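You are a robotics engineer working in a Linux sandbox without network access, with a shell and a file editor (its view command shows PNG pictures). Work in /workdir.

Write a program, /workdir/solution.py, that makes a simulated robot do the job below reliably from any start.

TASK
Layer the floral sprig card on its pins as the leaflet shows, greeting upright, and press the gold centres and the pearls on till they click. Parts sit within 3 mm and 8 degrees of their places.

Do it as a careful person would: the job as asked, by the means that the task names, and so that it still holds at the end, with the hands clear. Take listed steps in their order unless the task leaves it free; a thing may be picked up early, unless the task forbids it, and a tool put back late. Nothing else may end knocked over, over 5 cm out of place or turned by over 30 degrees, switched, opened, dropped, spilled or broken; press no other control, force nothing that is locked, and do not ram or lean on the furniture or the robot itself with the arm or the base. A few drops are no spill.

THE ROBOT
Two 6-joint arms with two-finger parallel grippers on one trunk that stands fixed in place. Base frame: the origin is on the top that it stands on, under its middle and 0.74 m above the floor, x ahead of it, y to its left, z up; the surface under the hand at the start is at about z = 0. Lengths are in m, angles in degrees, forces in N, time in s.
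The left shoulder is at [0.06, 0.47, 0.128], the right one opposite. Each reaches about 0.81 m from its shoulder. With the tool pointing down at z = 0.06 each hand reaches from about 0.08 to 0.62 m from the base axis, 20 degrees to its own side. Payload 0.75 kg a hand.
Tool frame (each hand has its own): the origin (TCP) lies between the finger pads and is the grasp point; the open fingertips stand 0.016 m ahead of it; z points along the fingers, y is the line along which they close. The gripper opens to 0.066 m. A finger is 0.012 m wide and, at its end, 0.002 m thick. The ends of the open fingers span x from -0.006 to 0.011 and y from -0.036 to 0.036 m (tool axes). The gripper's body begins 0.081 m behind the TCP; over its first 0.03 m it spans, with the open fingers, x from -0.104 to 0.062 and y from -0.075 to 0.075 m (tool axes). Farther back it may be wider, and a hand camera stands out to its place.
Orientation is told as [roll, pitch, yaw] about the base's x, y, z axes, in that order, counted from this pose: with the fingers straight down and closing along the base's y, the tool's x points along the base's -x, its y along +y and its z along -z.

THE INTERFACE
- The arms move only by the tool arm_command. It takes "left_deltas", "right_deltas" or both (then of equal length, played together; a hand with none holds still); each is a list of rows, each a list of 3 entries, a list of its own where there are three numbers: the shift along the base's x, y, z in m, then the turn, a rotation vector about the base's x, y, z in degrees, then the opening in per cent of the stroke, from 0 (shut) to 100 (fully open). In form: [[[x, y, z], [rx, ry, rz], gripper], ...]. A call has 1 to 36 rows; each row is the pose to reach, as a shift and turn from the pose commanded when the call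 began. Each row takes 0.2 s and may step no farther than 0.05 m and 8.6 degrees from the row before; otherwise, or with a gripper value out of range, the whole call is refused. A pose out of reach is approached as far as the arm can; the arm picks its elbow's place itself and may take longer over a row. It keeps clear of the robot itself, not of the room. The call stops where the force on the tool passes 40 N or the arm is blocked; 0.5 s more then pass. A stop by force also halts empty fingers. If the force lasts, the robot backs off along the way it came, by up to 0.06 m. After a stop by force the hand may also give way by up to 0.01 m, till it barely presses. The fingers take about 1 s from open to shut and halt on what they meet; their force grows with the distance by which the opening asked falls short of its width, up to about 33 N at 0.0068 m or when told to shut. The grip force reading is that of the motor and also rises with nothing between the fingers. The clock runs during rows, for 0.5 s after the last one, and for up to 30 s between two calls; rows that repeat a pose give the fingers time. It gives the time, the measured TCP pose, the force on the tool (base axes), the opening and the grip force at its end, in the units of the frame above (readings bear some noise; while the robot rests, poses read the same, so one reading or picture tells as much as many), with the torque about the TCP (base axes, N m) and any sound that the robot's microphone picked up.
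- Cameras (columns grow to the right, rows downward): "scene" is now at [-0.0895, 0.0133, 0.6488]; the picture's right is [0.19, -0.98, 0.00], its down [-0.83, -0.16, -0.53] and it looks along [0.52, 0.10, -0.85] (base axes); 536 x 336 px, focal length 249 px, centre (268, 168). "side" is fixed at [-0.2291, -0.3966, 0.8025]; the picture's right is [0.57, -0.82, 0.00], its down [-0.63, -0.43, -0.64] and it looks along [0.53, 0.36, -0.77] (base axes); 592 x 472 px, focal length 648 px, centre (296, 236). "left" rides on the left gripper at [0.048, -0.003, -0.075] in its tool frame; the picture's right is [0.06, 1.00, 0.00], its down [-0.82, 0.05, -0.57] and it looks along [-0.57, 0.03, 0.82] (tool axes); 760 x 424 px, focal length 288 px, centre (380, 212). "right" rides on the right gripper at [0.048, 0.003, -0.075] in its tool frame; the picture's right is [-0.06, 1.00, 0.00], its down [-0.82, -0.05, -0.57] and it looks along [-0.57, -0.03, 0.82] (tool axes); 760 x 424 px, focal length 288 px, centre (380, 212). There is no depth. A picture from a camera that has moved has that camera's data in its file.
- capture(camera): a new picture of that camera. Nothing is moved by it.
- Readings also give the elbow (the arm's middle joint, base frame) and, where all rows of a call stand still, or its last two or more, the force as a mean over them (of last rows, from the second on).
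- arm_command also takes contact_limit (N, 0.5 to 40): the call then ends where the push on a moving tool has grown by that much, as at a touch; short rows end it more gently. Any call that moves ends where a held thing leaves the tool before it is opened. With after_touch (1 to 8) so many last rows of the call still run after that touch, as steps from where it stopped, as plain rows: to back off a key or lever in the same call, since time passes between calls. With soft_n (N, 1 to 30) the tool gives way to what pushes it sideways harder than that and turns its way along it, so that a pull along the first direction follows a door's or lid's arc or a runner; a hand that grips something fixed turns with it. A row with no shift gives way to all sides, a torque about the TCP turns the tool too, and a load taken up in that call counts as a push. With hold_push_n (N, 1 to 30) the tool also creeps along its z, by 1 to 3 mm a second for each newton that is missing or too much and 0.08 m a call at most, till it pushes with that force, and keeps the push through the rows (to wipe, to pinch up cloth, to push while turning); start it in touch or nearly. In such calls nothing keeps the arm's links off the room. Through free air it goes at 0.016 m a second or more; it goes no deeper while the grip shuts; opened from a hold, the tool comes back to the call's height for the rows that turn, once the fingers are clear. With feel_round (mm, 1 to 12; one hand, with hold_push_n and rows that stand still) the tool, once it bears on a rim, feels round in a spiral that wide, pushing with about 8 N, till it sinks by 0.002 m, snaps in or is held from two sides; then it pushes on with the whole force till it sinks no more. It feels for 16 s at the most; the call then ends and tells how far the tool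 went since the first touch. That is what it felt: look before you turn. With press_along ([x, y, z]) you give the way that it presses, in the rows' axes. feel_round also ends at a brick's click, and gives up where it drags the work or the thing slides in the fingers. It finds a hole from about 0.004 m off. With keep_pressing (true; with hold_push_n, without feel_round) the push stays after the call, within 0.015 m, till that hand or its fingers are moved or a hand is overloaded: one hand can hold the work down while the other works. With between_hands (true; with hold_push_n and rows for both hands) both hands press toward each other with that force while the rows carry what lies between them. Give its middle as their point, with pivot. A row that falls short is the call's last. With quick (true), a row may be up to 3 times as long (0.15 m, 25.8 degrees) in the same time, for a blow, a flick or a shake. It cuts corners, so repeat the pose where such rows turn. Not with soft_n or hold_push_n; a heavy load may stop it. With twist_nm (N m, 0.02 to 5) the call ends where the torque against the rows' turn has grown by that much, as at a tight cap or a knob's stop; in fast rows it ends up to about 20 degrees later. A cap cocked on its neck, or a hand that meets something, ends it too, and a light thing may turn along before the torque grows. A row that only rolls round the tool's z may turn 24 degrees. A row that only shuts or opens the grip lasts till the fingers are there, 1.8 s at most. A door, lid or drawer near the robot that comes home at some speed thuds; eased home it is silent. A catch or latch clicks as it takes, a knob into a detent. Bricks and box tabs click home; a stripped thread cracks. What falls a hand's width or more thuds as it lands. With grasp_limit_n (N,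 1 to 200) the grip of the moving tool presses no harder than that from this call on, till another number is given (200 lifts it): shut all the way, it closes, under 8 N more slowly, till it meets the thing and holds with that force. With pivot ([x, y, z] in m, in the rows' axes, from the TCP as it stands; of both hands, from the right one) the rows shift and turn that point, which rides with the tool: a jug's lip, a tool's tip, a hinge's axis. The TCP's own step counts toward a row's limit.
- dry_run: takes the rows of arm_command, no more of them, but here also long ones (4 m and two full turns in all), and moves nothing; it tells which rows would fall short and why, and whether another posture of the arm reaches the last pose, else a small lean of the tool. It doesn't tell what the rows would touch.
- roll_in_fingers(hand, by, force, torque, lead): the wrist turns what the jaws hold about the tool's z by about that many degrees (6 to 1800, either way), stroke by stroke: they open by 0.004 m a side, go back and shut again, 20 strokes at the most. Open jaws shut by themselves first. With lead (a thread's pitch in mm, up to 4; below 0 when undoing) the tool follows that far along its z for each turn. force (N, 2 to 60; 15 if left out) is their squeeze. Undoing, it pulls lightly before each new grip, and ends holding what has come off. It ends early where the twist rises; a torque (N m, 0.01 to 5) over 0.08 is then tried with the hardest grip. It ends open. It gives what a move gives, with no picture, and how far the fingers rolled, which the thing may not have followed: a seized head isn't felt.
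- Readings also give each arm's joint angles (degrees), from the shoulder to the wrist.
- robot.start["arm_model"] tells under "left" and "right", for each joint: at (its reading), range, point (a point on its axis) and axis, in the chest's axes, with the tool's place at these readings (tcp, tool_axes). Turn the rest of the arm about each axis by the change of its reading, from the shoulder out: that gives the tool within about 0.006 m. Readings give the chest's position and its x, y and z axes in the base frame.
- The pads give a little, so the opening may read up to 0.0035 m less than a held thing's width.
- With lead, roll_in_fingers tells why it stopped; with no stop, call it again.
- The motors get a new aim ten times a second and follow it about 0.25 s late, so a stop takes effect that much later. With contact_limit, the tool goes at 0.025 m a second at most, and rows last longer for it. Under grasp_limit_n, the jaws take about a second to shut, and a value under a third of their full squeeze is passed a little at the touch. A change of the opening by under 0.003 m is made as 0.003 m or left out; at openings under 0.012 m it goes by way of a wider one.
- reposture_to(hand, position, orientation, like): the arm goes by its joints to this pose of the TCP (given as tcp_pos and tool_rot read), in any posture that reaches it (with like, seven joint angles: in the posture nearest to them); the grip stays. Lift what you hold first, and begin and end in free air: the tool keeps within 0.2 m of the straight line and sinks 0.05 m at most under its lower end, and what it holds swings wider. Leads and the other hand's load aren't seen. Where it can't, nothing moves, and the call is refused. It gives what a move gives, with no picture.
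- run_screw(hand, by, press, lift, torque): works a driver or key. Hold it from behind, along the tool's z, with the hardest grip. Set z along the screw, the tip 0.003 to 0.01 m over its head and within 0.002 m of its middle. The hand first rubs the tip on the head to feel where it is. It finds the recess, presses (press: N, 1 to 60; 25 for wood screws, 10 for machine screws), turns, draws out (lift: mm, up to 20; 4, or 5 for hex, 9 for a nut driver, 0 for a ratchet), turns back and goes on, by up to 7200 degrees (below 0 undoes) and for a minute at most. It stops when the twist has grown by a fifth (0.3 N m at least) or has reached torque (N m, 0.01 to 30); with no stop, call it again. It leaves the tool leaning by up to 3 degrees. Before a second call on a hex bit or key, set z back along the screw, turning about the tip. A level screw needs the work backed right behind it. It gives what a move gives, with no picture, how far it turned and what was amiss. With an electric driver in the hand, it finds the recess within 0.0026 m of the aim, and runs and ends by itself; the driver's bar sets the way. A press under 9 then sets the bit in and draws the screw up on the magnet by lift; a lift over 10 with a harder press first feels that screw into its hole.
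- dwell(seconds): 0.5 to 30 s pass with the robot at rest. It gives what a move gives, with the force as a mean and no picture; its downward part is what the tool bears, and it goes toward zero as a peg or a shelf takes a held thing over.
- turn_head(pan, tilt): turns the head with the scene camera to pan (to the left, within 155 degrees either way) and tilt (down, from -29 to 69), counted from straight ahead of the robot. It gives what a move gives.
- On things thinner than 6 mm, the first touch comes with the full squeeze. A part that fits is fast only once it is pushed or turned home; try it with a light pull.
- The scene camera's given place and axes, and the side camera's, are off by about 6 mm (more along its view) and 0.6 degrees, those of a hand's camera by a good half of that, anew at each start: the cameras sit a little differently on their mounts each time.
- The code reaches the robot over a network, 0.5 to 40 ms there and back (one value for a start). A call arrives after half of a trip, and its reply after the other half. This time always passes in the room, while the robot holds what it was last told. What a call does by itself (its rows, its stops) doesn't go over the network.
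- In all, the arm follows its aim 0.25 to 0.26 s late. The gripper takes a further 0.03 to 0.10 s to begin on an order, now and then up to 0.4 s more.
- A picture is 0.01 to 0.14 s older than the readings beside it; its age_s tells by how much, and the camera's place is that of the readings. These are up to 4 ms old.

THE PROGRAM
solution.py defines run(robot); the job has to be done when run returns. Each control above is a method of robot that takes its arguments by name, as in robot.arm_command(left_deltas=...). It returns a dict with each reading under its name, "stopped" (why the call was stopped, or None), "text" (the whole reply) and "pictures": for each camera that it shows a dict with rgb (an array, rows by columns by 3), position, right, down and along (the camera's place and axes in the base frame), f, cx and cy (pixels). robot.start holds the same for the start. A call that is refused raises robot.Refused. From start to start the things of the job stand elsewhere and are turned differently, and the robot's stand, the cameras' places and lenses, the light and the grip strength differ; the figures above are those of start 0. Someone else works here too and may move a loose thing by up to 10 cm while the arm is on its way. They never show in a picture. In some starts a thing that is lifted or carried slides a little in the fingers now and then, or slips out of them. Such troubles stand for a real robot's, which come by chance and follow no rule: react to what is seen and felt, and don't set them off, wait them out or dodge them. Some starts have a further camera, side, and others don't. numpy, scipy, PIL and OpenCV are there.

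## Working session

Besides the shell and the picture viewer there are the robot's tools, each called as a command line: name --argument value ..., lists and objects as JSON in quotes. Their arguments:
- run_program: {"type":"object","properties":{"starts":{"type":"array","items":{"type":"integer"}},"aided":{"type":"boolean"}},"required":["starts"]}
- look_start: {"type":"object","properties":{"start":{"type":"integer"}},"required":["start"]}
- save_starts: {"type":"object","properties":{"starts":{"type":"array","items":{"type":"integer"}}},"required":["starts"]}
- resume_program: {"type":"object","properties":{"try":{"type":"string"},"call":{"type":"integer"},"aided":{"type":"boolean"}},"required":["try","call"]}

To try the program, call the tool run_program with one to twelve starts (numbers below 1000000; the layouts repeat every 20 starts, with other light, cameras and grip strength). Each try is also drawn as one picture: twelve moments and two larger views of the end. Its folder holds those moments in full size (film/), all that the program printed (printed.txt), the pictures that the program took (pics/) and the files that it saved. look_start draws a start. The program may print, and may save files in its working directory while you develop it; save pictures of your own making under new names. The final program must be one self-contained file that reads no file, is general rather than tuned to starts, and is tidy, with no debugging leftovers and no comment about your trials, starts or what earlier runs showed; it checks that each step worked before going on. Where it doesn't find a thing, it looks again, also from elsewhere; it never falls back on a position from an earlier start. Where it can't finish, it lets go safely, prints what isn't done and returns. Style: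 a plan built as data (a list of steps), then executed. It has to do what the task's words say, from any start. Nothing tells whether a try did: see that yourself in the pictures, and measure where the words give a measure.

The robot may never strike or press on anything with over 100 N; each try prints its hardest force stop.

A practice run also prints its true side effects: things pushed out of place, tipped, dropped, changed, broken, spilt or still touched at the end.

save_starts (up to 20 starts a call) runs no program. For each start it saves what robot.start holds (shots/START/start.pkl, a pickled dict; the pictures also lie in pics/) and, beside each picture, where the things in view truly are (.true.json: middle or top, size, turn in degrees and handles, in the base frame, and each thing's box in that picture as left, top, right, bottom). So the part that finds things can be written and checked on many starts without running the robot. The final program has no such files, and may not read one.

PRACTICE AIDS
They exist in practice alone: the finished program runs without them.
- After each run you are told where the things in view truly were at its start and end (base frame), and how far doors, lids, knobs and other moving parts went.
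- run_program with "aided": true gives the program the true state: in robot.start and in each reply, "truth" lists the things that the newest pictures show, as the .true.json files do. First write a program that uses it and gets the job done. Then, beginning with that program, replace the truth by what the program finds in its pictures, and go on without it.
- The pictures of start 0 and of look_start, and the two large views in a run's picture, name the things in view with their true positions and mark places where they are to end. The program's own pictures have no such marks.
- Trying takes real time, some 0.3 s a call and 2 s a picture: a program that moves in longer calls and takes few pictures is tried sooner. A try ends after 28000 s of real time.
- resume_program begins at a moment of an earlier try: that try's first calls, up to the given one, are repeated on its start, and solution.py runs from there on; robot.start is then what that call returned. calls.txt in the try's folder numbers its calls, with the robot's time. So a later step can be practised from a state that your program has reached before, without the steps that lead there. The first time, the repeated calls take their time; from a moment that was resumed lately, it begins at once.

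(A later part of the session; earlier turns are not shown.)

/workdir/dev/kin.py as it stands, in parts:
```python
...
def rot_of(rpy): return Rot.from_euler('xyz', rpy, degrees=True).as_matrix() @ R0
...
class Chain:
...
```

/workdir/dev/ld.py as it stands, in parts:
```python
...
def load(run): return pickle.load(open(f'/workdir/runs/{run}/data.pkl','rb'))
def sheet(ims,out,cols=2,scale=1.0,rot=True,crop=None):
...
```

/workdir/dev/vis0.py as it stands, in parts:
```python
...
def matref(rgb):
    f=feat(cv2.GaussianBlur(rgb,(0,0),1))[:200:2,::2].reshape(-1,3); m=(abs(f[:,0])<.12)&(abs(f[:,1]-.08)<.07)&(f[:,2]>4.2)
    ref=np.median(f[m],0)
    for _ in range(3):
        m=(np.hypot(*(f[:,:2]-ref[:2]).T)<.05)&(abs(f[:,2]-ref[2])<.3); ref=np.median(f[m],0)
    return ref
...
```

View /workdir/v/a.png

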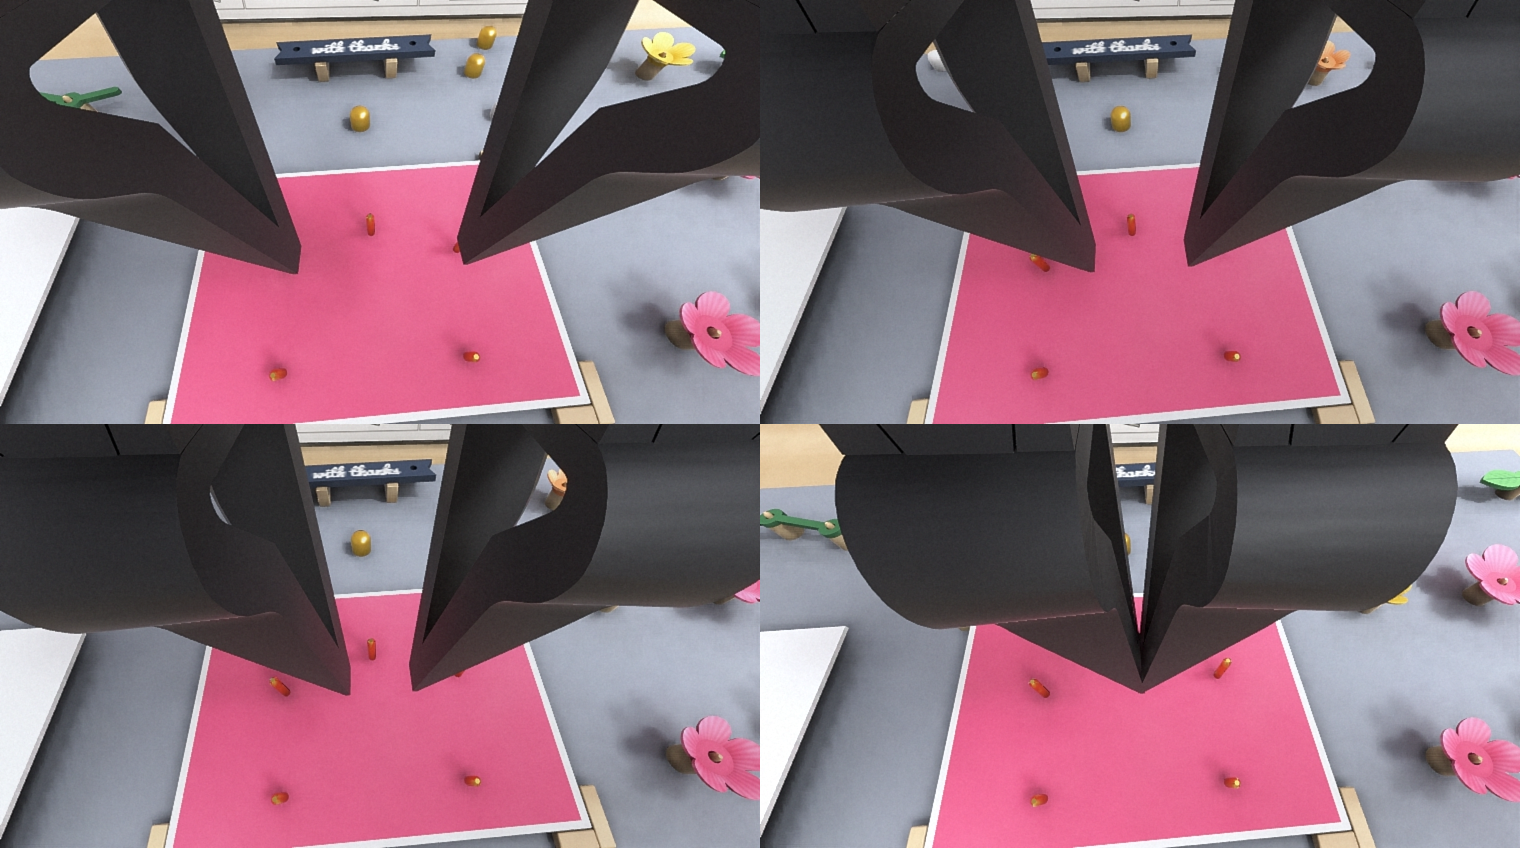

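View /workdir/v/b.png

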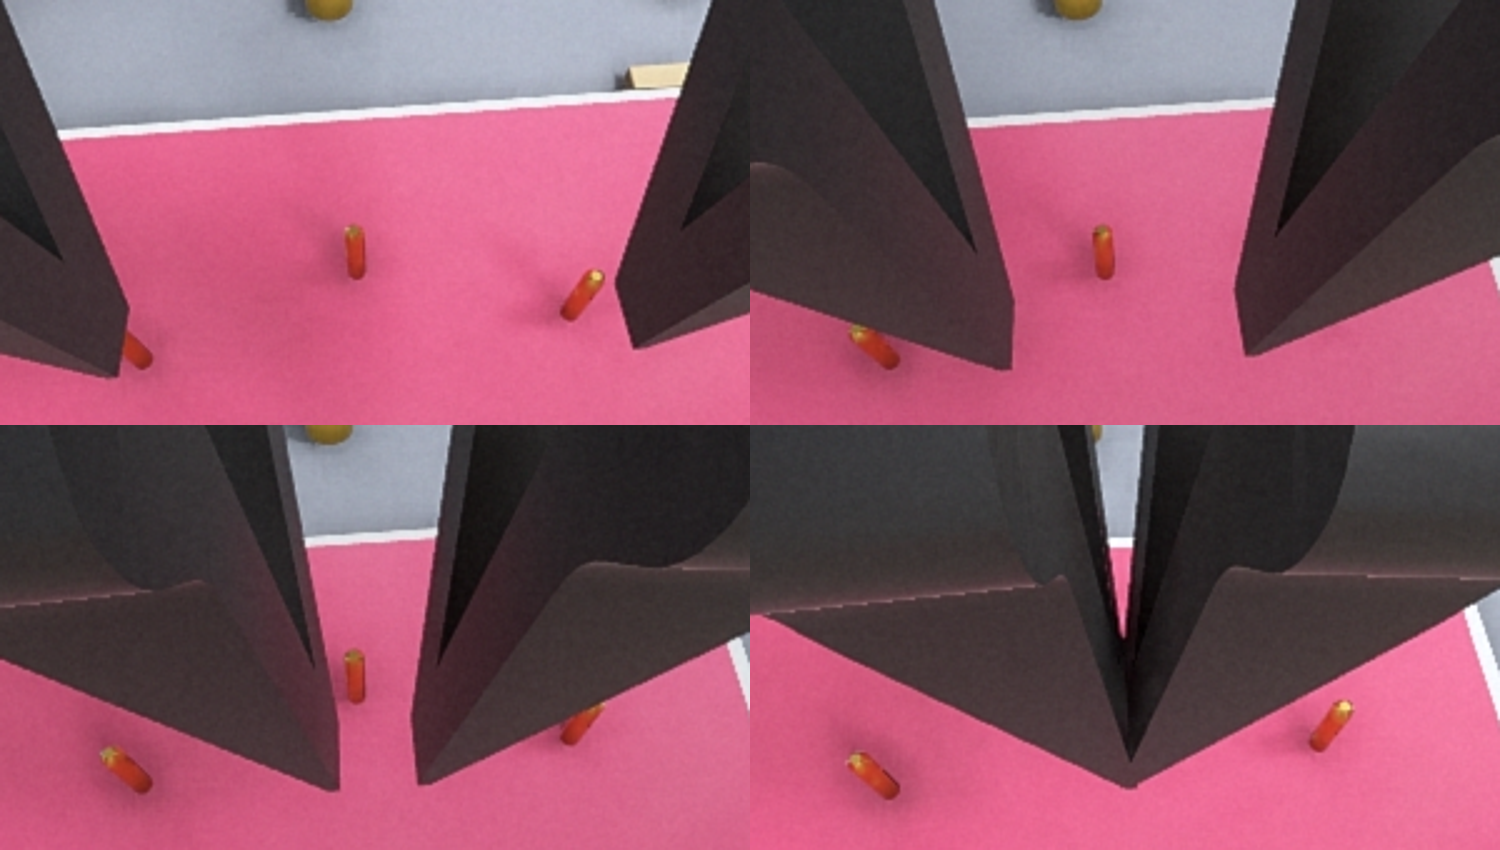

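```bash
cd /workdir/dev; time python3 fing.py
```

```text
left [ 48.16  -2.96 -74.69] [1.24 1.09 0.32] [[0.0596, 0.9982, -0.0003], [-0.8168, 0.0486, -0.5749], [-0.5739, 0.0345, 0.8182]] 0.0010657541373880173
right [ 48.     2.92 -74.3 ] [0.2  0.2  0.16] [[-0.0599, 0.9982, -0.0002], [-0.8166, -0.0491, -0.5751], [-0.5741, -0.0343, 0.8181]] 0.001047398982854374
3202 0.46835150222219246 [ 10.61  17.44 -12.01   5.71   0.84  16.13   5.7   -0.21  16.13  -5.69   0.44  15.87 -15.14   2.97 -14.  ]
3301 0.24254827180725577 [  9.8   16.88 -12.01   5.09   1.12  16.11   5.08   0.04  16.11  -5.07   0.02  15.89 -15.77   3.1  -14.  ]
3289 0.17608588853478807 [  9.7   16.97 -12.     5.     1.24  16.18   4.99   0.08  16.17  -4.98  -0.02  15.83 -16.     3.15 -14.  ]
3275 0.14927184657431308 [  9.7   16.93 -12.     4.93   1.37  16.25   4.92   0.1   16.24  -4.92  -0.05  15.76 -16.14   3.19 -14.  ]
3255 0.13086848515528277 [  9.78  16.73 -12.01   4.87   1.7   16.27   4.86   0.09  16.25  -4.85  -0.06  15.76 -16.19   3.21 -14.  ]
3234 0.11388136357796116 [  9.98  16.18 -12.01   4.85   2.01  16.19   4.84   0.06  16.16  -4.84  -0.04  15.84 -16.13   3.19 -14.  ]
3239 0.10666467246930693 [ 10.09  15.92 -12.01   4.85   2.14  16.12   4.84   0.04  16.09  -4.84  -0.02  15.92 -16.07   3.17 -13.99]
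[3.57 2.2  3.83 0.24 0.21 0.28] [-3.47  0.12  0.06 -0.18  0.06 -0.22] [-3.16 -0.75 -0.99  0.14  0.05  0.09] [12.75  4.47 12.55  0.75  0.51  0.72]
[[-4.72  1.22  4.26 -0.75 -0.01 -0.28]
 [-5.12 -2.86 -1.45  0.17 -0.35 -0.02]
 [-2.54 -1.79  0.41 -0.4   0.15 -0.31]
 [-0.45 -4.47  0.43  0.15  0.44  0.52]]
[(70, 0.75), (71, 0.08), (72, 0.1), (72, 0.09), (72, 0.08), (70, 0.14), (68, 0.09), (72, 0.09), (72, 0.11), (72, 0.1), (72, 0.12), (68, 0.08), (72, 0.11), (71, 0.07), (70, 0.09), (62, 0.08), (71, 0.09), (72, 0.12), (69, 0.07), (70, 0.11), (72, 0.09), (61, 0.12), (72, 0.08), (67, 0.09), (72, 0.09), (72, 0.12), (71, 0.08), (72, 0.09), (72, 0.13), (61, 0.1), (72, 0.06), (61, 0.07), (72, 0.06), (72, 0.16), (72, 0.05), (70, 0.11), (72, 0.13), (72, 0.06), (72, 0.09), (72, 0.08), (72, 0.15), (72, 0.18), (72, 0.43), (72, 0.16), (72, 0.2), (72, 0.35)]
real	0m53.559s
user	1m2.346s
sys	0m0.795s
```

```bash
cd /workdir/dev; cat > an6.py <<'E'
from ld import *; from kin import *
import json
np.set_printoptions(precision=2,suppress=True,linewidth=200)
st=pickle.load(open('../shots/0/start.pkl','rb'))
for run in ('005_start0',):
  L,P=load(run)
  for hand in ('right','left'):
    C=Chain(st,hand); prev=None; D=[]
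    for i,(h,p,R,g,s) in enumerate(L):
        if h!=hand: continue
        qm=C.ik(np.array(s[h+'_tcp_pos']),rot_of(s[h+'_tool_rot']),np.radians(np.array(s[h+'_joint angles'])[C.J])); qc=C.ik(p,R,qm)
        if prev is not None and np.abs(qm-prev).max()>.03: D.append((np.degrees(qm-prev),np.degrees(qc-qm),np.degrees(qm)))
        prev=qm
    D=np.array(D); print(hand,len(D))
    for j in range(6):
        up=D[:,0,j]>1.5; dn=D[:,0,j]<-1.5
        print(j,np.sort(D[up,1,j]),np.sort(D[dn,1,j]))
for s in range(20):
    t=json.load(open(f'../shots/{s}/pics/000_scene.true.json'))
    if s==0: print(t)
E
python3 an6.py
```

```text
right 26
0 [-1.4  -1.15 -1.11 -0.39 -0.38 -0.32 -0.32 -0.13 -0.02  0.05  0.22] [-1.03 -0.91 -0.59 -0.35 -0.24 -0.13 -0.1  -0.09 -0.02  0.07  0.17  0.2   0.26  0.37]
1 [-3.95  0.24  0.3   0.38  0.42  0.63  0.72  2.45  2.72  2.81] [-0.99 -0.62 -0.51 -0.43 -0.3  -0.28 -0.02  0.03  0.09  0.19  0.25  0.52  1.09]
2 [-2.67 -1.23 -1.2  -0.93 -0.92 -0.73 -0.63 -0.45 -0.31 -0.29 -0.26 -0.26 -0.16  0.08  0.13] [-4.28 -1.44 -1.17 -1.03 -1.01 -0.56 -0.55  0.  ]
3 [-1.48 -0.71 -0.64 -0.47 -0.24 -0.2  -0.11  0.09  0.7   0.82  1.01  1.25  2.09  2.25] [-0.74 -0.49 -0.27 -0.14  0.13  0.43  0.46  0.78  1.98  2.46]
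4 [-2.5  -0.84 -0.08  0.21  0.26  0.43  0.58  0.6   0.87  2.98] [-0.91 -0.78 -0.7  -0.34 -0.18 -0.13 -0.12 -0.11 -0.1  -0.01  0.13  0.27  0.34  1.08  3.25]
5 [-2.45 -2.28 -2.15 -1.44 -0.81 -0.49 -0.27 -0.19 -0.14  0.07  0.14  0.7 ] [-2.26 -1.54 -1.53 -1.31 -1.28 -0.28 -0.13 -0.09 -0.03  0.02  0.13  0.26  0.52]
left 20
0 [-0.6  -0.42 -0.31 -0.18 -0.01  0.04  0.18  0.36  0.56  0.61] [-0.36 -0.22 -0.14 -0.09  0.26  0.33  0.34  0.46]
1 [0.26 0.49 0.55 0.69 0.9  0.99 1.01 1.11 1.15 1.36 1.45] [-0.74 -0.49 -0.37 -0.3   0.39  0.49  0.51  0.51]
2 [-0.13  0.07  0.2   0.24  0.24  0.27  0.27  0.29  0.31  0.52] [-1.37 -0.92 -0.88 -0.78 -0.66 -0.51 -0.32  0.03]
3 [-1.   -0.93 -0.88 -0.82 -0.81 -0.46  0.13  0.23] [-1.6  -1.39 -1.06 -0.46 -0.44  0.    0.17  0.32  0.35  0.39]
4 [-0.61 -0.52  0.03  0.08] [-0.88 -0.82 -0.81 -0.69 -0.65 -0.57 -0.47 -0.34 -0.21 -0.13  0.04  0.07  0.32]
5 [-0.33 -0.11  0.05  0.2   0.24  0.26  0.41  0.45  0.52  0.62  0.87] [-0.54  0.11  0.29  0.32  0.34  0.35  0.47  0.92  1.74]
{'time_s': 0.0, 'things': [{'name': 'inked panel', 'centre': [0.198, 0.22, 0.024], 'size': [0.164, 0.114, 0.002], 'yaw': -90.0, 'tilt': 0, 'foot_top_z': [0.023, 0.025], 'box': [181, 169, 249, 215]}, {'name': 'sprig stem', 'centre': [0.325, 0.223, 0.023], 'size': [0.15, 0.055, 0.003], 'yaw': -90.0, 'tilt': 0, 'foot_top_z': [0.021, 0.024], 'box': [201, 147, 252, 159]}, {'name': 'leaf pair', 'centre': [0.343, -0.305, 0.022], 'size': [0.066, 0.019, 0.002], 'yaw': -90.0, 'tilt': 0, 'foot_top_z': [0.021, 0.024], 'box': [393, 173, 416, 181]}, {'name': 'large pink blossom', 'centre': [0.255, -0.227, 0.026], 'size': [0.043, 0.044, 0.01], 'yaw': -90.0, 'tilt': 0, 'foot_top_z': [0.021, 0.031], 'box': [371, 192, 388, 207]}, {'name': 'small pink blossom', 'centre': [0.167, -0.156, 0.025], 'size': [0.031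, 0.032, 0.009], 'yaw': -90.0, 'tilt': 0, 'foot_top_z': [0.021, 0.03], 'box': [346, 219, 359, 231]}, {'name': 'leaf pair', 'centre': [0.255, -0.305, 0.022], 'size': [0.066, 0.019, 0.002], 'yaw': -90.0, 'tilt': 0, 'foot_top_z': [0.021, 0.024], 'box': [396, 200, 420, 210]}, {'name': 'large orange blossom', 'centre': [0.167, -0.227, 0.026], 'size': [0.038, 0.038, 0.01], 'yaw': -90.0, 'tilt': 0, 'foot_top_z': [0.021, 0.031], 'box': [373, 223, 389, 238]}, {'name': 'small orange blossom', 'centre': [0.343, -0.156, 0.025], 'size': [0.027, 0.028, 0.009], 'yaw': -90.0, 'tilt': 0, 'foot_top_z': [0.021, 0.03], 'box': [348, 164, 358, 172]}, {'name': 'leaf pair', 'centre': [0.167, -0.305, 0.022], 'size': [0.066, 0.019, 0.002], 'yaw': -90.0, 'tilt': 0, 'foot_top_z': [0.021, 0.024], 'box': [398, 231, 425, 242]}, {'name': 'large yellow blossom', 'centre': [0.343, -0.227, 0.026], 'size': [0.033, 0.034, 0.01], 'yaw': -90.0, 'tilt': 0, 'foot_top_z': [0.021, 0.031], 'box': [372, 167, 384, 177]}, {'name': 'small yellow blossom', 'centre': [0.255, -0.156, 0.025], 'size': [0.024, 0.024, 0.009], 'yaw': -90.0, 'tilt': 0, 'foot_top_z': [0.021, 0.03], 'box': [348, 191, 357, 199]}, {'name': 'greeting banner', 'centre': [0.366, -0.01, 0.025], 'size': [0.108, 0.018, 0.005], 'yaw': -90.0, 'tilt': 0, 'foot_top_z': [0.023, 0.028], 'box': [286, 149, 323, 160]}, {'name': 'gold flower centre', 'centre': [0.355, -0.097, 0.016], 'size': [0.013, 0.013, 0.014], 'yaw': 70.0, 'tilt': 0, 'foot_top_z': [0.009, 0.023]}, {'name': 'gold flower centre', 'centre': [0.387, -0.114, 0.016], 'size': [0.013, 0.013, 0.014], 'yaw': -179.0, 'tilt': 0, 'foot_top_z': [0.009, 0.023]}, {'name': 'gold flower centre', 'centre': [0.31, -0.01, 0.016], 'size': [0.013, 0.013, 0.014], 'yaw': -90.0, 'tilt': 0, 'foot_top_z': [0.009, 0.023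]}, {'name': 'white pearl', 'centre': [0.38, 0.124, 0.015], 'size': [0.012, 0.012, 0.012], 'yaw': 123.0, 'tilt': 0, 'foot_top_z': [0.009, 0.021]}]}
```

```bash
cd /workdir/dev; cat > an6.py <<'E'
from ld import *; from kin import *
import json
np.set_printoptions(precision=2,suppress=True,linewidth=200)
st=pickle.load(open('../shots/0/start.pkl','rb'))
L,P=load('005_start0')
for hand in ('right','left'):
    C=Chain(st,hand); prev=None
    for i,(h,p,R,g,s) in enumerate(L):
        if h!=hand: continue
        pm=np.array(s[h+'_tcp_pos']);Rm=rot_of(s[h+'_tool_rot'])
        qm=C.ik(pm,Rm,np.radians(np.array(s[h+'_joint angles'])[C.J])); qc=C.ik(p,R,qm)
        if prev is not None and np.abs(qm-prev).max()>.03: print(i,'dq',np.degrees(qm-prev).round(0),'c-q',np.degrees(qc-qm),(p-pm)*1e3,'q5',np.degrees(qm[4]).round(),[l for l in s['text'].split('\n') if not l.startswith(('left_', 'right_', 'chest', 'head', 'clock','right joints','left joints'))])
        prev=qm
o=[]
for s in range(20):
    t=json.load(open(f'../shots/{s}/pics/000_scene.true.json'))
    c=[x['centre'] for x in t['things'] if x['name']=='inked panel'][0]; o.append((round(c[0]-.198,3),round(c[1]-.22,3)))
print(o)
E
python3 an6.py
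```

```text
2 dq [-0.  2.  5.  0. -8. -0.] c-q [-0.33  0.63 -0.45  0.7  -0.01 -0.4 ] [ 1.   1.6 -2.9] q5 77.0 []
154 dq [-11. -24.  36. -19.  -6. -65.] c-q [ 0.07 -0.02 -0.31 -0.74 -0.34  0.52] [3.31 1.93 1.77] q5 70.0 []
155 dq [  2.   6. -16.  20. -11.  96.] c-q [-0.32  0.3  -0.56  1.01 -0.78 -0.81] [2.46 5.04 1.77] q5 59.0 []
156 dq [-21. -10.  11. -10.  25. -79.] c-q [ 0.26 -0.28 -0.16 -0.49  0.26  0.26] [ 0.18 -0.25  2.52] q5 84.0 []
157 dq [ 28.   7.   1.  -3. -12.  18.] c-q [ 0.05  0.72 -0.82 -0.14 -0.13  0.14] [ 1.95  4.26 -0.88] q5 72.0 []
158 dq [-21.  -7.  -4.  23.   2. -28.] c-q [ 0.17 -0.43 -1.01  0.09  0.21 -0.03] [1.56 3.68 7.89] q5 74.0 []
159 dq [  7.   1.   9. -15. -18.  48.] c-q [-0.13  0.84 -0.26  0.13 -0.11 -0.19] [ 1.25  0.85 -3.97] q5 56.0 []
160 dq [ 16.  29. -53.  -4.  36.  15.] c-q [-0.39  0.38 -1.03  0.43  0.43 -0.14] [2.53 1.44 1.95] q5 93.0 []
161 dq [-18. -40.  65.  11. -47. -57.] c-q [-0.1   0.09 -0.29 -0.11 -0.18 -0.13] [2.09 1.13 1.27] q5 45.0 []
162 dq [ 19.  32. -50.   3.  42.  85.] c-q [-0.38  0.24 -0.55  1.25 -0.08 -0.49] [-0.16  3.25  1.53] q5 88.0 []
163 dq [ -4. -40.  56. -30. -26.   6.] c-q [-0.35  0.03  0.08  0.46 -0.91 -0.27] [ 0.68  1.99 -0.82] q5 61.0 []
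164 dq [-11.   1.   3.  17. -14. -85.] c-q [-0.02  1.16 -0.63 -0.2  -0.1   0.13] [ 2.43  2.42 -2.39] q5 48.0 []
165 dq [ 23.  46. -65.  -8.  36.  -5.] c-q [-0.02  0.42 -1.17 -0.27  0.6   0.02] [1.72 2.48 2.48] q5 84.0 []
166 dq [ -8.   1.  -4.   9.  -1. -16.] c-q [ 0.37  0.48 -1.44 -0.24  0.77 -0.09] [-1.24  3.77  3.29] q5 84.0 []
167 dq [-19. -22.  30.   2. -11.   3.] c-q [-0.13 -0.62 -0.26 -0.47 -0.12  0.07] [ 2.93 -0.39  5.83] q5 72.0 []
168 dq [ 14.  -6.  12.   5. -26.  15.] c-q [ 0.22 -0.3  -0.73 -0.64  0.13  0.7 ] [1.24 2.83 6.54] q5 46.0 []
169 dq [ -6.  57. -88.   5.  68. -20.] c-q [-0.09 -3.95  0.   -1.48 -2.5  -2.26] [6.69 5.54 5.4 ] q5 114.0 ['right hand out of reach, approached as far as the arm can: row 7 (row 7: the arm is stretched; short by 0.005 m and 2.0 degrees)']
170 dq [ 20. -39.  57. -19. -41.  96.] c-q [-1.15 -0.51 -1.2   2.46  0.27 -2.45] [ 2.5   2.74 10.15] q5 73.0 []
171 dq [-16.   5.  -1.  11.  -4. -95.] c-q [ 0.2   2.45 -4.57 -0.71  3.25 -0.28] [4.2  7.13 1.86] q5 69.0 []
172 dq [  9.  -5.   4.   4.  23. 109.] c-q [-1.11 -0.99  0.13  2.25 -0.84 -1.44] [1.28 2.64 6.88] q5 92.0 []
173 dq [-19.  -4.   1.  -0.   3. -24.] c-q [-0.91  0.19 -1.79  1.79  0.58 -1.54] [3.87 4.68 7.58] q5 95.0 []
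174 dq [ 19. -22.  29. -22. -23.   5.] c-q [-1.4   0.25 -0.93  1.98 -0.7  -2.28] [3.49 4.3  1.65] q5 72.0 []
175 dq [-24.   5.   4.   9.  -7. -59.] c-q [-0.24  2.72 -2.67  0.82  1.08 -1.28] [ 5.9   7.88 -4.06] q5 65.0 []
176 dq [  8.  16. -24.   8.  14.  -4.] c-q [-0.32  2.81 -4.28  0.7   2.98 -1.31] [5.55 8.15 0.33] q5 79.0 []
177 dq [-12. -10.  11.   7.  -6.  39.] c-q [-1.03  0.52 -1.23  2.09  0.34 -2.15] [4.25 4.01 3.55] q5 73.0 []
178 dq [ -8. -22.   6.  -8.  13. -29.] c-q [-0.59  1.09 -0.92  0.78  0.87 -1.53] [ 1.9  1.  -0.8] q5 86.0 []
179 dq [ 23.  13.  11. -11. -17.  49.] c-q [-0.31  1.36  0.24  0.39 -0.81  0.24] [ 0.35 -0.11 -8.97] q5 71.0 []
180 dq [ 19.  16. -21.  -5.   1.   6.] c-q [-0.6   0.9  -0.88  0.35  0.1  -0.33] [ 3.89 -2.29 -2.7 ] q5 72.0 []
181 dq [-19.   7. -22.  21.  -4. -57.] c-q [ 0.26  0.55 -0.66 -0.46  0.32  0.11] [-0.01 -1.89 -1.54] q5 68.0 []
182 dq [ -2. -38.  50. -21.  -4.  53.] c-q [-0.22  0.51  0.29  0.32 -0.65  0.2 ] [ 0.35 -0.59 -4.22] q5 64.0 []
183 dq [  5.  25. -23.  -3.  -3. -65.] c-q [ 0.56  0.99 -0.92 -1.39  0.07  0.92] [ 2.37 -4.7  -1.28] q5 61.0 []
184 dq [-16.   4. -11.  21.  32.  35.] c-q [-0.09  1.15 -0.78  0.23  0.08  0.41] [ 2.31 -2.65 -4.21] q5 94.0 []
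185 dq [ 15.  18. -22.  -6.  -9. -46.] c-q [ 0.36  1.01 -1.37 -1.06  0.04  0.34] [ 3.09 -4.4  -1.81] q5 85.0 []
186 dq [ -0. -45.  58. -13. -26.  47.] c-q [ 0.2   0.49  0.27 -0.46 -0.69  0.87] [ 0.52 -1.13 -3.39] q5 59.0 []
187 dq [ 15.  47. -68.  -8.  33.  34.] c-q [-0.18  0.26 -0.51  0.17  0.03  0.45] [ 1.35 -1.1   0.05] q5 92.0 []
188 dq [-29. -17.  34.  35. -17. -94.] c-q [ 0.33  0.51 -0.13 -0.82 -0.57  0.32] [ 1.67 -1.34 -3.72] q5 76.0 []
189 dq [ 10. -17.  15. -10. -14.  72.] c-q [ 0.04 -0.3   0.2   0.   -0.34  0.26] [-0.2  -0.17  1.18] q5 62.0 []
190 dq [ 20.  11.   0. -25.  -4.  -4.] c-q [-0.01  1.11 -0.72 -0.44 -0.21  0.35] [ 2.04 -3.84 -3.78] q5 58.0 []
191 dq [-19.  15. -38.  18.  41. -63.] c-q [ 0.46  0.49  0.03 -1.   -0.52  0.29] [ 1.06 -1.86 -3.85] q5 98.0 []
192 dq [ 17.   1.  -1.   2. -14.  22.] c-q [ 0.18  0.43 -0.45 -0.93 -0.47  0.52] [ 2.46 -3.01 -0.94] q5 84.0 []
193 dq [-12.  -5.  11.  -0.  -5.  57.] c-q [-0.36 -0.74  0.07  0.56 -0.13  0.05] [0.89 0.54 5.52] q5 79.0 []
194 dq [ 4. -9. 21.  1.  0. 27.] c-q [-0.42 -0.49  0.24  1.16 -0.43 -0.11] [-1.04 -0.75  1.69] q5 79.0 []
195 dq [-17. -23.  18.  10.  -1. -62.] c-q [-0.14  0.39  0.52  0.13 -0.67 -0.54] [ 0.18  0.25 -4.53] q5 78.0 []
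196 dq [  4.   6.   5. -20. -21. -18.] c-q [ 0.61  1.45  0.27 -1.6  -0.88  1.74] [ 1.37 -0.97 -8.4 ] q5 57.0 []
197 dq [ -8.  18. -30.  15.  28. -42.] c-q [ 0.34  0.69 -0.32 -0.88 -0.61  0.47] [ 3.02 -2.07 -3.68] q5 85.0 []
198 dq [ 0. -7.  6.  6. -2. 15.] c-q [ 0.72 -0.37  0.31 -0.81 -0.82  0.62] [-0.61 -1.84  0.24] q5 83.0 []
[(0.0, 0.0), (0.0, 0.0), (0.05, 0.05), (0.0, 0.0), (0.05, 0.05), (0.1, 0.0), (0.0, 0.0), (0.05, 0.05), (-0.05, 0.0), (-0.05, 0.0), (0.05, 0.0), (0.0, 0.0), (0.0, 0.0), (0.0, 0.0), (0.0, 0.0), (0.05, 0.05), (0.0, 0.0), (0.0, 0.0), (0.0, 0.0), (0.0, 0.0)]
```

```bash
mkdir -p /workdir/src && cd /workdir/src && cat > a_head.py <<'E'
"""Layers the floral sprig card on its pins and presses the centres and pearls on.

Lengths are in mm and angles in radians. Poses are 4 x 4 matrices in the card's
frame: x to the card's right, y to its top, z up from the table. A hand's pose is
that of the point between its fingertips, with the tool's axes.
"""
from dataclasses import dataclass

import cv2
import numpy as np
from scipy.spatial.transform import Rotation

DEG = np.pi / 180


class Trouble(Exception):
    """A step did not work out."""


# ---------------------------------------------------------------- geometry

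def pose(p=(0, 0, 0), rot=np.eye(3)):
    out = np.eye(4)
    out[:3, :3], out[:3, 3] = rot, p
    return out


def turn(x=0.0, y=0.0, z=0.0):
    return Rotation.from_rotvec([x, y, z]).as_matrix()


def inverse(t):
    return pose(-t[:3, :3].T @ t[:3, 3], t[:3, :3].T)


def apply(t, points):
    return np.asarray(points, float) @ t[:3, :3].T + t[:3, 3]


def nudged(t, twist):
    """The pose shifted by twist[:3] and turned about its origin by twist[3:]."""
    return pose(t[:3, 3] + twist[:3], turn(*twist[3:]) @ t[:3, :3])


def difference(a, b):
    """The twist that takes pose b to pose a."""
    return np.r_[a[:3, 3] - b[:3, 3], Rotation.from_matrix(a[:3, :3] @ b[:3, :3].T).as_rotvec()]


def raised(t, height):
    return pose(t[:3, 3] + [0, 0, height], t[:3, :3])


def heading(t):
    return np.arctan2(t[1, 0] - t[0, 1], t[0, 0] + t[1, 1])


def tilt(t):
    return np.arccos(np.clip(t[2, 2], -1, 1))


def wrapped(angle, period=2 * np.pi):
    return (angle + period / 2) % period - period / 2


def unit(v):
    return v / (np.linalg.norm(v, axis=-1, keepdims=True) + 1e-12)


def ramp(x, start, end):
    return np.clip((x - start) / (end - start), 0, 1)


def spread(xy, z, lean, yaw):
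    """Covariance of a pose from its standard deviations in mm and degrees."""
    return np.diag(np.square([xy, xy, z, lean * DEG, lean * DEG, yaw * DEG]))


def circle(radius, angles):
    return radius * np.c_[np.cos(angles), np.sin(angles)]


def at_height(points, z):
    return np.c_[points, np.broadcast_to(z, len(points))]


def along_edges(corners, spacing, closed=True):
    """Points along a polygon's edges, and the edges' directions there."""
    ends = np.roll(corners, -1, axis=0)
    points, ways = [], []
    for a, b in list(zip(corners, ends))[:None if closed else -1]:
        count = max(1, round(np.linalg.norm(b - a) / spacing))
        points.append(a + (np.arange(count)[:, None] + 0.5) / count * (b - a))
        ways.append(np.tile(unit(b - a), (count, 1)))
    return np.vstack(points), np.vstack(ways)

E
cat > b_shapes.py <<'E'

# ---------------------------------------------------------------- the kit's shapes

MAT_TOP = 9.0
CARD_TOP = 14.0
PINS = {'pink': (-43, 5, 35.5), 'orange': (2, 21, 35.5), 'yellow': (46, 8, 35.5),
        'left': (-41, -42, 27.5), 'right': (41, -42, 27.5)}


class Flat:
    """A cut-out, given by its upper rim (anticlockwise) and the height of its edge."""

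    def __init__(self, rim, edge, symmetry, spacing=1.5):
        self.rim, self.edge, self.period = rim, edge, 2 * np.pi / symmetry
        self.top = rim[:, 2].max()
        self.points, self.ways = along_edges(rim, spacing)

    def outline(self, eye):
        """Points of the outline as seen from the eye, and its direction there."""
        outward = np.cross(self.ways, [0, 0, 1])
        facing = np.sum((eye - self.points) * outward, axis=1) > 0
        return self.points - facing[:, None] * [0, 0, self.edge], self.ways

    def cover(self, eye):
        return self.outline(eye)[0]


class Round:
    """A convex turned body, given by (radius, height) pairs."""
    period = 0.1

    def __init__(self, profile):
        angles = np.arange(48) * np.pi / 24
        self.points = np.vstack([at_height(circle(r, angles), z) for r, z in profile])
        self.top = self.points[:, 2].max()

    def cover(self, eye):
        sight = unit(-eye)
        across = unit(np.cross(sight, [0.01, 1, 0]))
        rays = self.points - eye
        flat = rays @ np.c_[across, np.cross(across, sight)] / (rays @ sight)[:, None]
        return self.points[cv2.convexHull(np.float32(flat * 1e3), returnPoints=False)[:, 0]]

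    def outline(self, eye):
        return along_edges(self.cover(eye), 0.8)


def rectangle(half_x, half_y, z, edge, spacing=3.5):
    corners = np.array([[-1, -1], [1, -1], [1, 1], [-1, 1]]) * [half_x, half_y]
    return Flat(at_height(corners, z), edge, 2, spacing)


def stem_shape(half_width=2.68, ring=7.14):
    """The stem, about its middle hole."""
    spine = np.array([(-72.8, -23.9), (-59.8, -8), *(PINS[c][:2] for c in ('pink', 'orange', 'yellow')), (71.8, 15.8)])
    spine -= PINS['orange'][:2]
    rim = []
    for line in (spine, spine[::-1]):
        ways = np.unwrap(np.arctan2(*np.diff(line, axis=0).T[::-1]))
        for joint, before, after in zip(line[1:-1], ways, ways[1:]):
            if abs(joint[0]) < 50:
                neck = np.arcsin(half_width / ring)
                rim.append(joint + circle(ring, np.linspace(before - np.pi + neck, after - neck, 13)))
            else:
                rim.append(joint + circle(half_width, [(before + after - np.pi) / 2]))
        rim.append(line[-1] + circle(half_width, ways[-1] + np.linspace(-np.pi / 2, np.pi / 2, 5)))
    return Flat(at_height(np.vstack(rim), 3.1), 3.0, 1)


def leaf_shape():
    quarter = np.array([(32.5, 0), (30, 2.88), (27, 5.4), (24, 7.27), (21, 8.62), (18, 9.32), (15, 9.22), (12, 8.37),
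                        (9, 7.04), (7, 5.27), (4.9, 4.9), (3.45, 5.98), (1.8, 6.67), (0, 6.91)])
    half = np.vstack([quarter, quarter[-2:0:-1] * [-1, 1]])
    return Flat(at_height(np.vstack([half, -half]), 3.4), 2.4, 2)


def blossom_shape(radius, height, cup):
    angles = np.array([-33, -29, -24, -18, -12, -6, 0, 6, 12, 18, 24, 29, 33]) * DEG
    radii = radius * np.interp(abs(angles) / DEG, [0, 6, 12, 18, 24, 29, 33], [1, .985, .97, .923, .873, .795, .713])
    petal = at_height(circle(radii[:, None], angles), height - cup * (radius - radii * np.cos(angles)))
    return Flat(np.vstack([petal @ turn(z=k * 72 * DEG).T for k in range(5)]), 0, 5)


def banner_shape(length=55.85, width=9.03, notch=4.7):
    half = np.array([(length, -width), (length - notch, 0), (length, width)])
    return Flat(at_height(np.vstack([half, -half]), 5.0), 5.0, 2)


def cap_shape(radius, height, rounding):
    arc = np.linspace(0, np.pi / 2, 6)
    dome = np.c_[radius - rounding * (1 - np.cos(arc)), height - rounding * (1 - np.sin(arc))]
    return Round([(radius, 0), *dome])


@dataclass(eq=False)
class Thing:
    name: str
    colour: str
    shape: object
    rest: float                 # height of its underside where it is laid out
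    pose: np.ndarray = None     # None while its place is unknown
    doubt: np.ndarray = None    # covariance of the pose
    placed: bool = False


def kit():
    things = [
        Thing('card', 'pink', rectangle(85.35, 60.4, 0.3, 0), CARD_TOP),
        Thing('mat', 'grey', rectangle(339.4, 139.5, MAT_TOP, MAT_TOP, 6), 0),
        Thing('panel', 'white', rectangle(82.29, 57.26, 2, 2), 23),
        Thing('stem', 'green', stem_shape(), 21),
        Thing('banner', 'navy', banner_shape(), 23),
        Thing('large pink', 'pink', blossom_shape(23.3, 9.8, 0.25), 21),
        Thing('large orange', 'orange', blossom_shape(20.2, 9.8, 0.33), 21),
        Thing('large yellow', 'yellow', blossom_shape(17.74, 9.7, 0.40), 21),
        Thing('small pink', 'pink', blossom_shape(16.77, 8.9, 0.37), 21),
        Thing('small orange', 'orange', blossom_shape(14.55, 8.8, 0.54), 21),
        Thing('small yellow', 'yellow', blossom_shape(12.75, 8.8, 0.68), 21),
        *(Thing(f'leaves {k}', 'green', leaf_shape(), 21) for k in (1, 2, 3)),
        *(Thing(f'centre {k}', 'yellow', cap_shape(6.5, 14, 4), MAT_TOP) for k in (1, 2, 3)),
        *(Thing(f'pearl {k}', 'white', cap_shape(6, 12, 4), MAT_TOP) for k in (1, 2)),
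    ]
    return {thing.name: thing for thing in things}

E
cd ../dev; python3 - <<'E'
from ld import *; from vis0 import *
np.set_printoptions(precision=2,suppress=True,linewidth=200)
P=load('005_start0')[1]; P4=load('004_start0')[1]
print(np.array([matref(p['rgb']) for p in (P[57:]+P4[5:]) if p['cam']=='right']).T)
for s in range(0,20,2):
    st=pickle.load(open(f'../shots/{s}/start.pkl','rb')); print(s,[matref(st['pictures'][c]['rgb']) for c in ('scene','left','right')], st['pictures']['scene']['f'],st['pictures']['left']['f'],st['pictures']['scene']['position'],st['head pan, tilt'])
sheet([P4[16]['rgb'][::-1,::-1][190:330,630:760],P4[17]['rgb'][::-1,::-1][200:340,590:720],P4[18]['rgb'][::-1,::-1][220:360,510:640],P4[24]['rgb'][::-1,::-1][::3,::3]],'a',4,3,rot=False)
E
```

```text
[[-0.02 -0.03 -0.03 -0.03 -0.03 -0.03 -0.03 -0.03 -0.03 -0.03 -0.03 -0.03 -0.04 -0.03 -0.03 -0.03 -0.03 -0.04 -0.03 -0.03 -0.03 -0.03 -0.03 -0.03 -0.03 -0.03 -0.03 -0.03 -0.03 -0.03 -0.03 -0.03
  -0.03 -0.03 -0.03 -0.04 -0.03 -0.03]
 [ 0.08  0.08  0.08  0.08  0.08  0.08  0.08  0.08  0.08  0.08  0.08  0.08  0.08  0.07  0.08  0.08  0.08  0.08  0.08  0.08  0.08  0.08  0.07  0.07  0.08  0.08  0.08  0.08  0.08  0.08  0.08  0.08
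   0.08  0.08  0.08  0.08  0.08  0.08]
 [ 5.22  5.1   5.15  5.14  5.29  5.19  5.09  4.99  5.02  4.99  5.13  5.2   5.22  5.23  5.17  5.09  5.07  5.17  5.14  5.15  5.1   5.17  5.21  5.19  4.86  4.98  4.88  4.94  4.88  5.    4.88  4.94
   4.88  4.92  4.98  4.95  4.87  5.01]]
0 [array([0.03, 0.04, 5.2 ], dtype=float32), array([-0.02,  0.06,  5.04], dtype=float32), array([-0.03,  0.08,  4.93], dtype=float32)] 249.2 288.5 [-0.09  0.01  0.65] [10.7, 58.1]
2 [array([-0.01,  0.1 ,  5.36], dtype=float32), array([-0.03,  0.1 ,  5.02], dtype=float32), array([-0.06,  0.11,  4.97], dtype=float32)] 227.4 288.5 [-0.09  0.    0.64] [2.2, 62.5]
4 [array([0.06, 0.02, 5.27], dtype=float32), array([0.  , 0.06, 5.05], dtype=float32), array([0.06, 0.03, 4.92], dtype=float32)] 261.6 288.5 [-0.09  0.    0.65] [0.1, 58.9]
6 [array([0.03, 0.07, 5.26], dtype=float32), array([-0.02,  0.08,  5.29], dtype=float32), array([-0.02,  0.08,  5.06], dtype=float32)] 206.9 288.5 [-0.08  0.    0.65] [1.8, 53.1]
8 [array([0.03, 0.01, 5.35], dtype=float32), array([-0.01,  0.05,  4.92], dtype=float32), array([0.02, 0.03, 4.93], dtype=float32)] 242.3 288.5 [-0.09  0.01  0.65] [4.7, 57.6]
10 [array([ 0.07, -0.01,  5.33], dtype=float32), array([-0.02,  0.05,  5.  ], dtype=float32), array([0.02, 0.02, 4.87], dtype=float32)] 244.4 288.5 [-0.08  0.01  0.66] [10.5, 51.8]
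12 [array([0.04, 0.06, 5.38], dtype=float32), array([-0.01,  0.11,  5.01], dtype=float32), array([-0.04,  0.11,  4.92], dtype=float32)] 203.1 288.5 [-0.08 -0.03  0.65] [-19.2, 51.9]
14 [array([ 0.08, -0.02,  5.33], dtype=float32), array([-0.  ,  0.04,  5.07], dtype=float32), array([-0.03,  0.03,  5.19], dtype=float32)] 230.7 288.5 [-0.09  0.01  0.65] [4.5, 59.8]
16 [array([-0.03,  0.07,  5.5 ], dtype=float32), array([0.02, 0.07, 5.08], dtype=float32), array([-0.04,  0.11,  4.85], dtype=float32)] 203.3 288.5 [-0.1   0.01  0.64] [13.9, 68.8]
18 [array([0.01, 0.08, 5.21], dtype=float32), array([-0.02,  0.05,  4.98], dtype=float32), array([0.04, 0.03, 4.81], dtype=float32)] 265.8 288.5 [-0.1  -0.01  0.64] [-13.0, 65.8]
```

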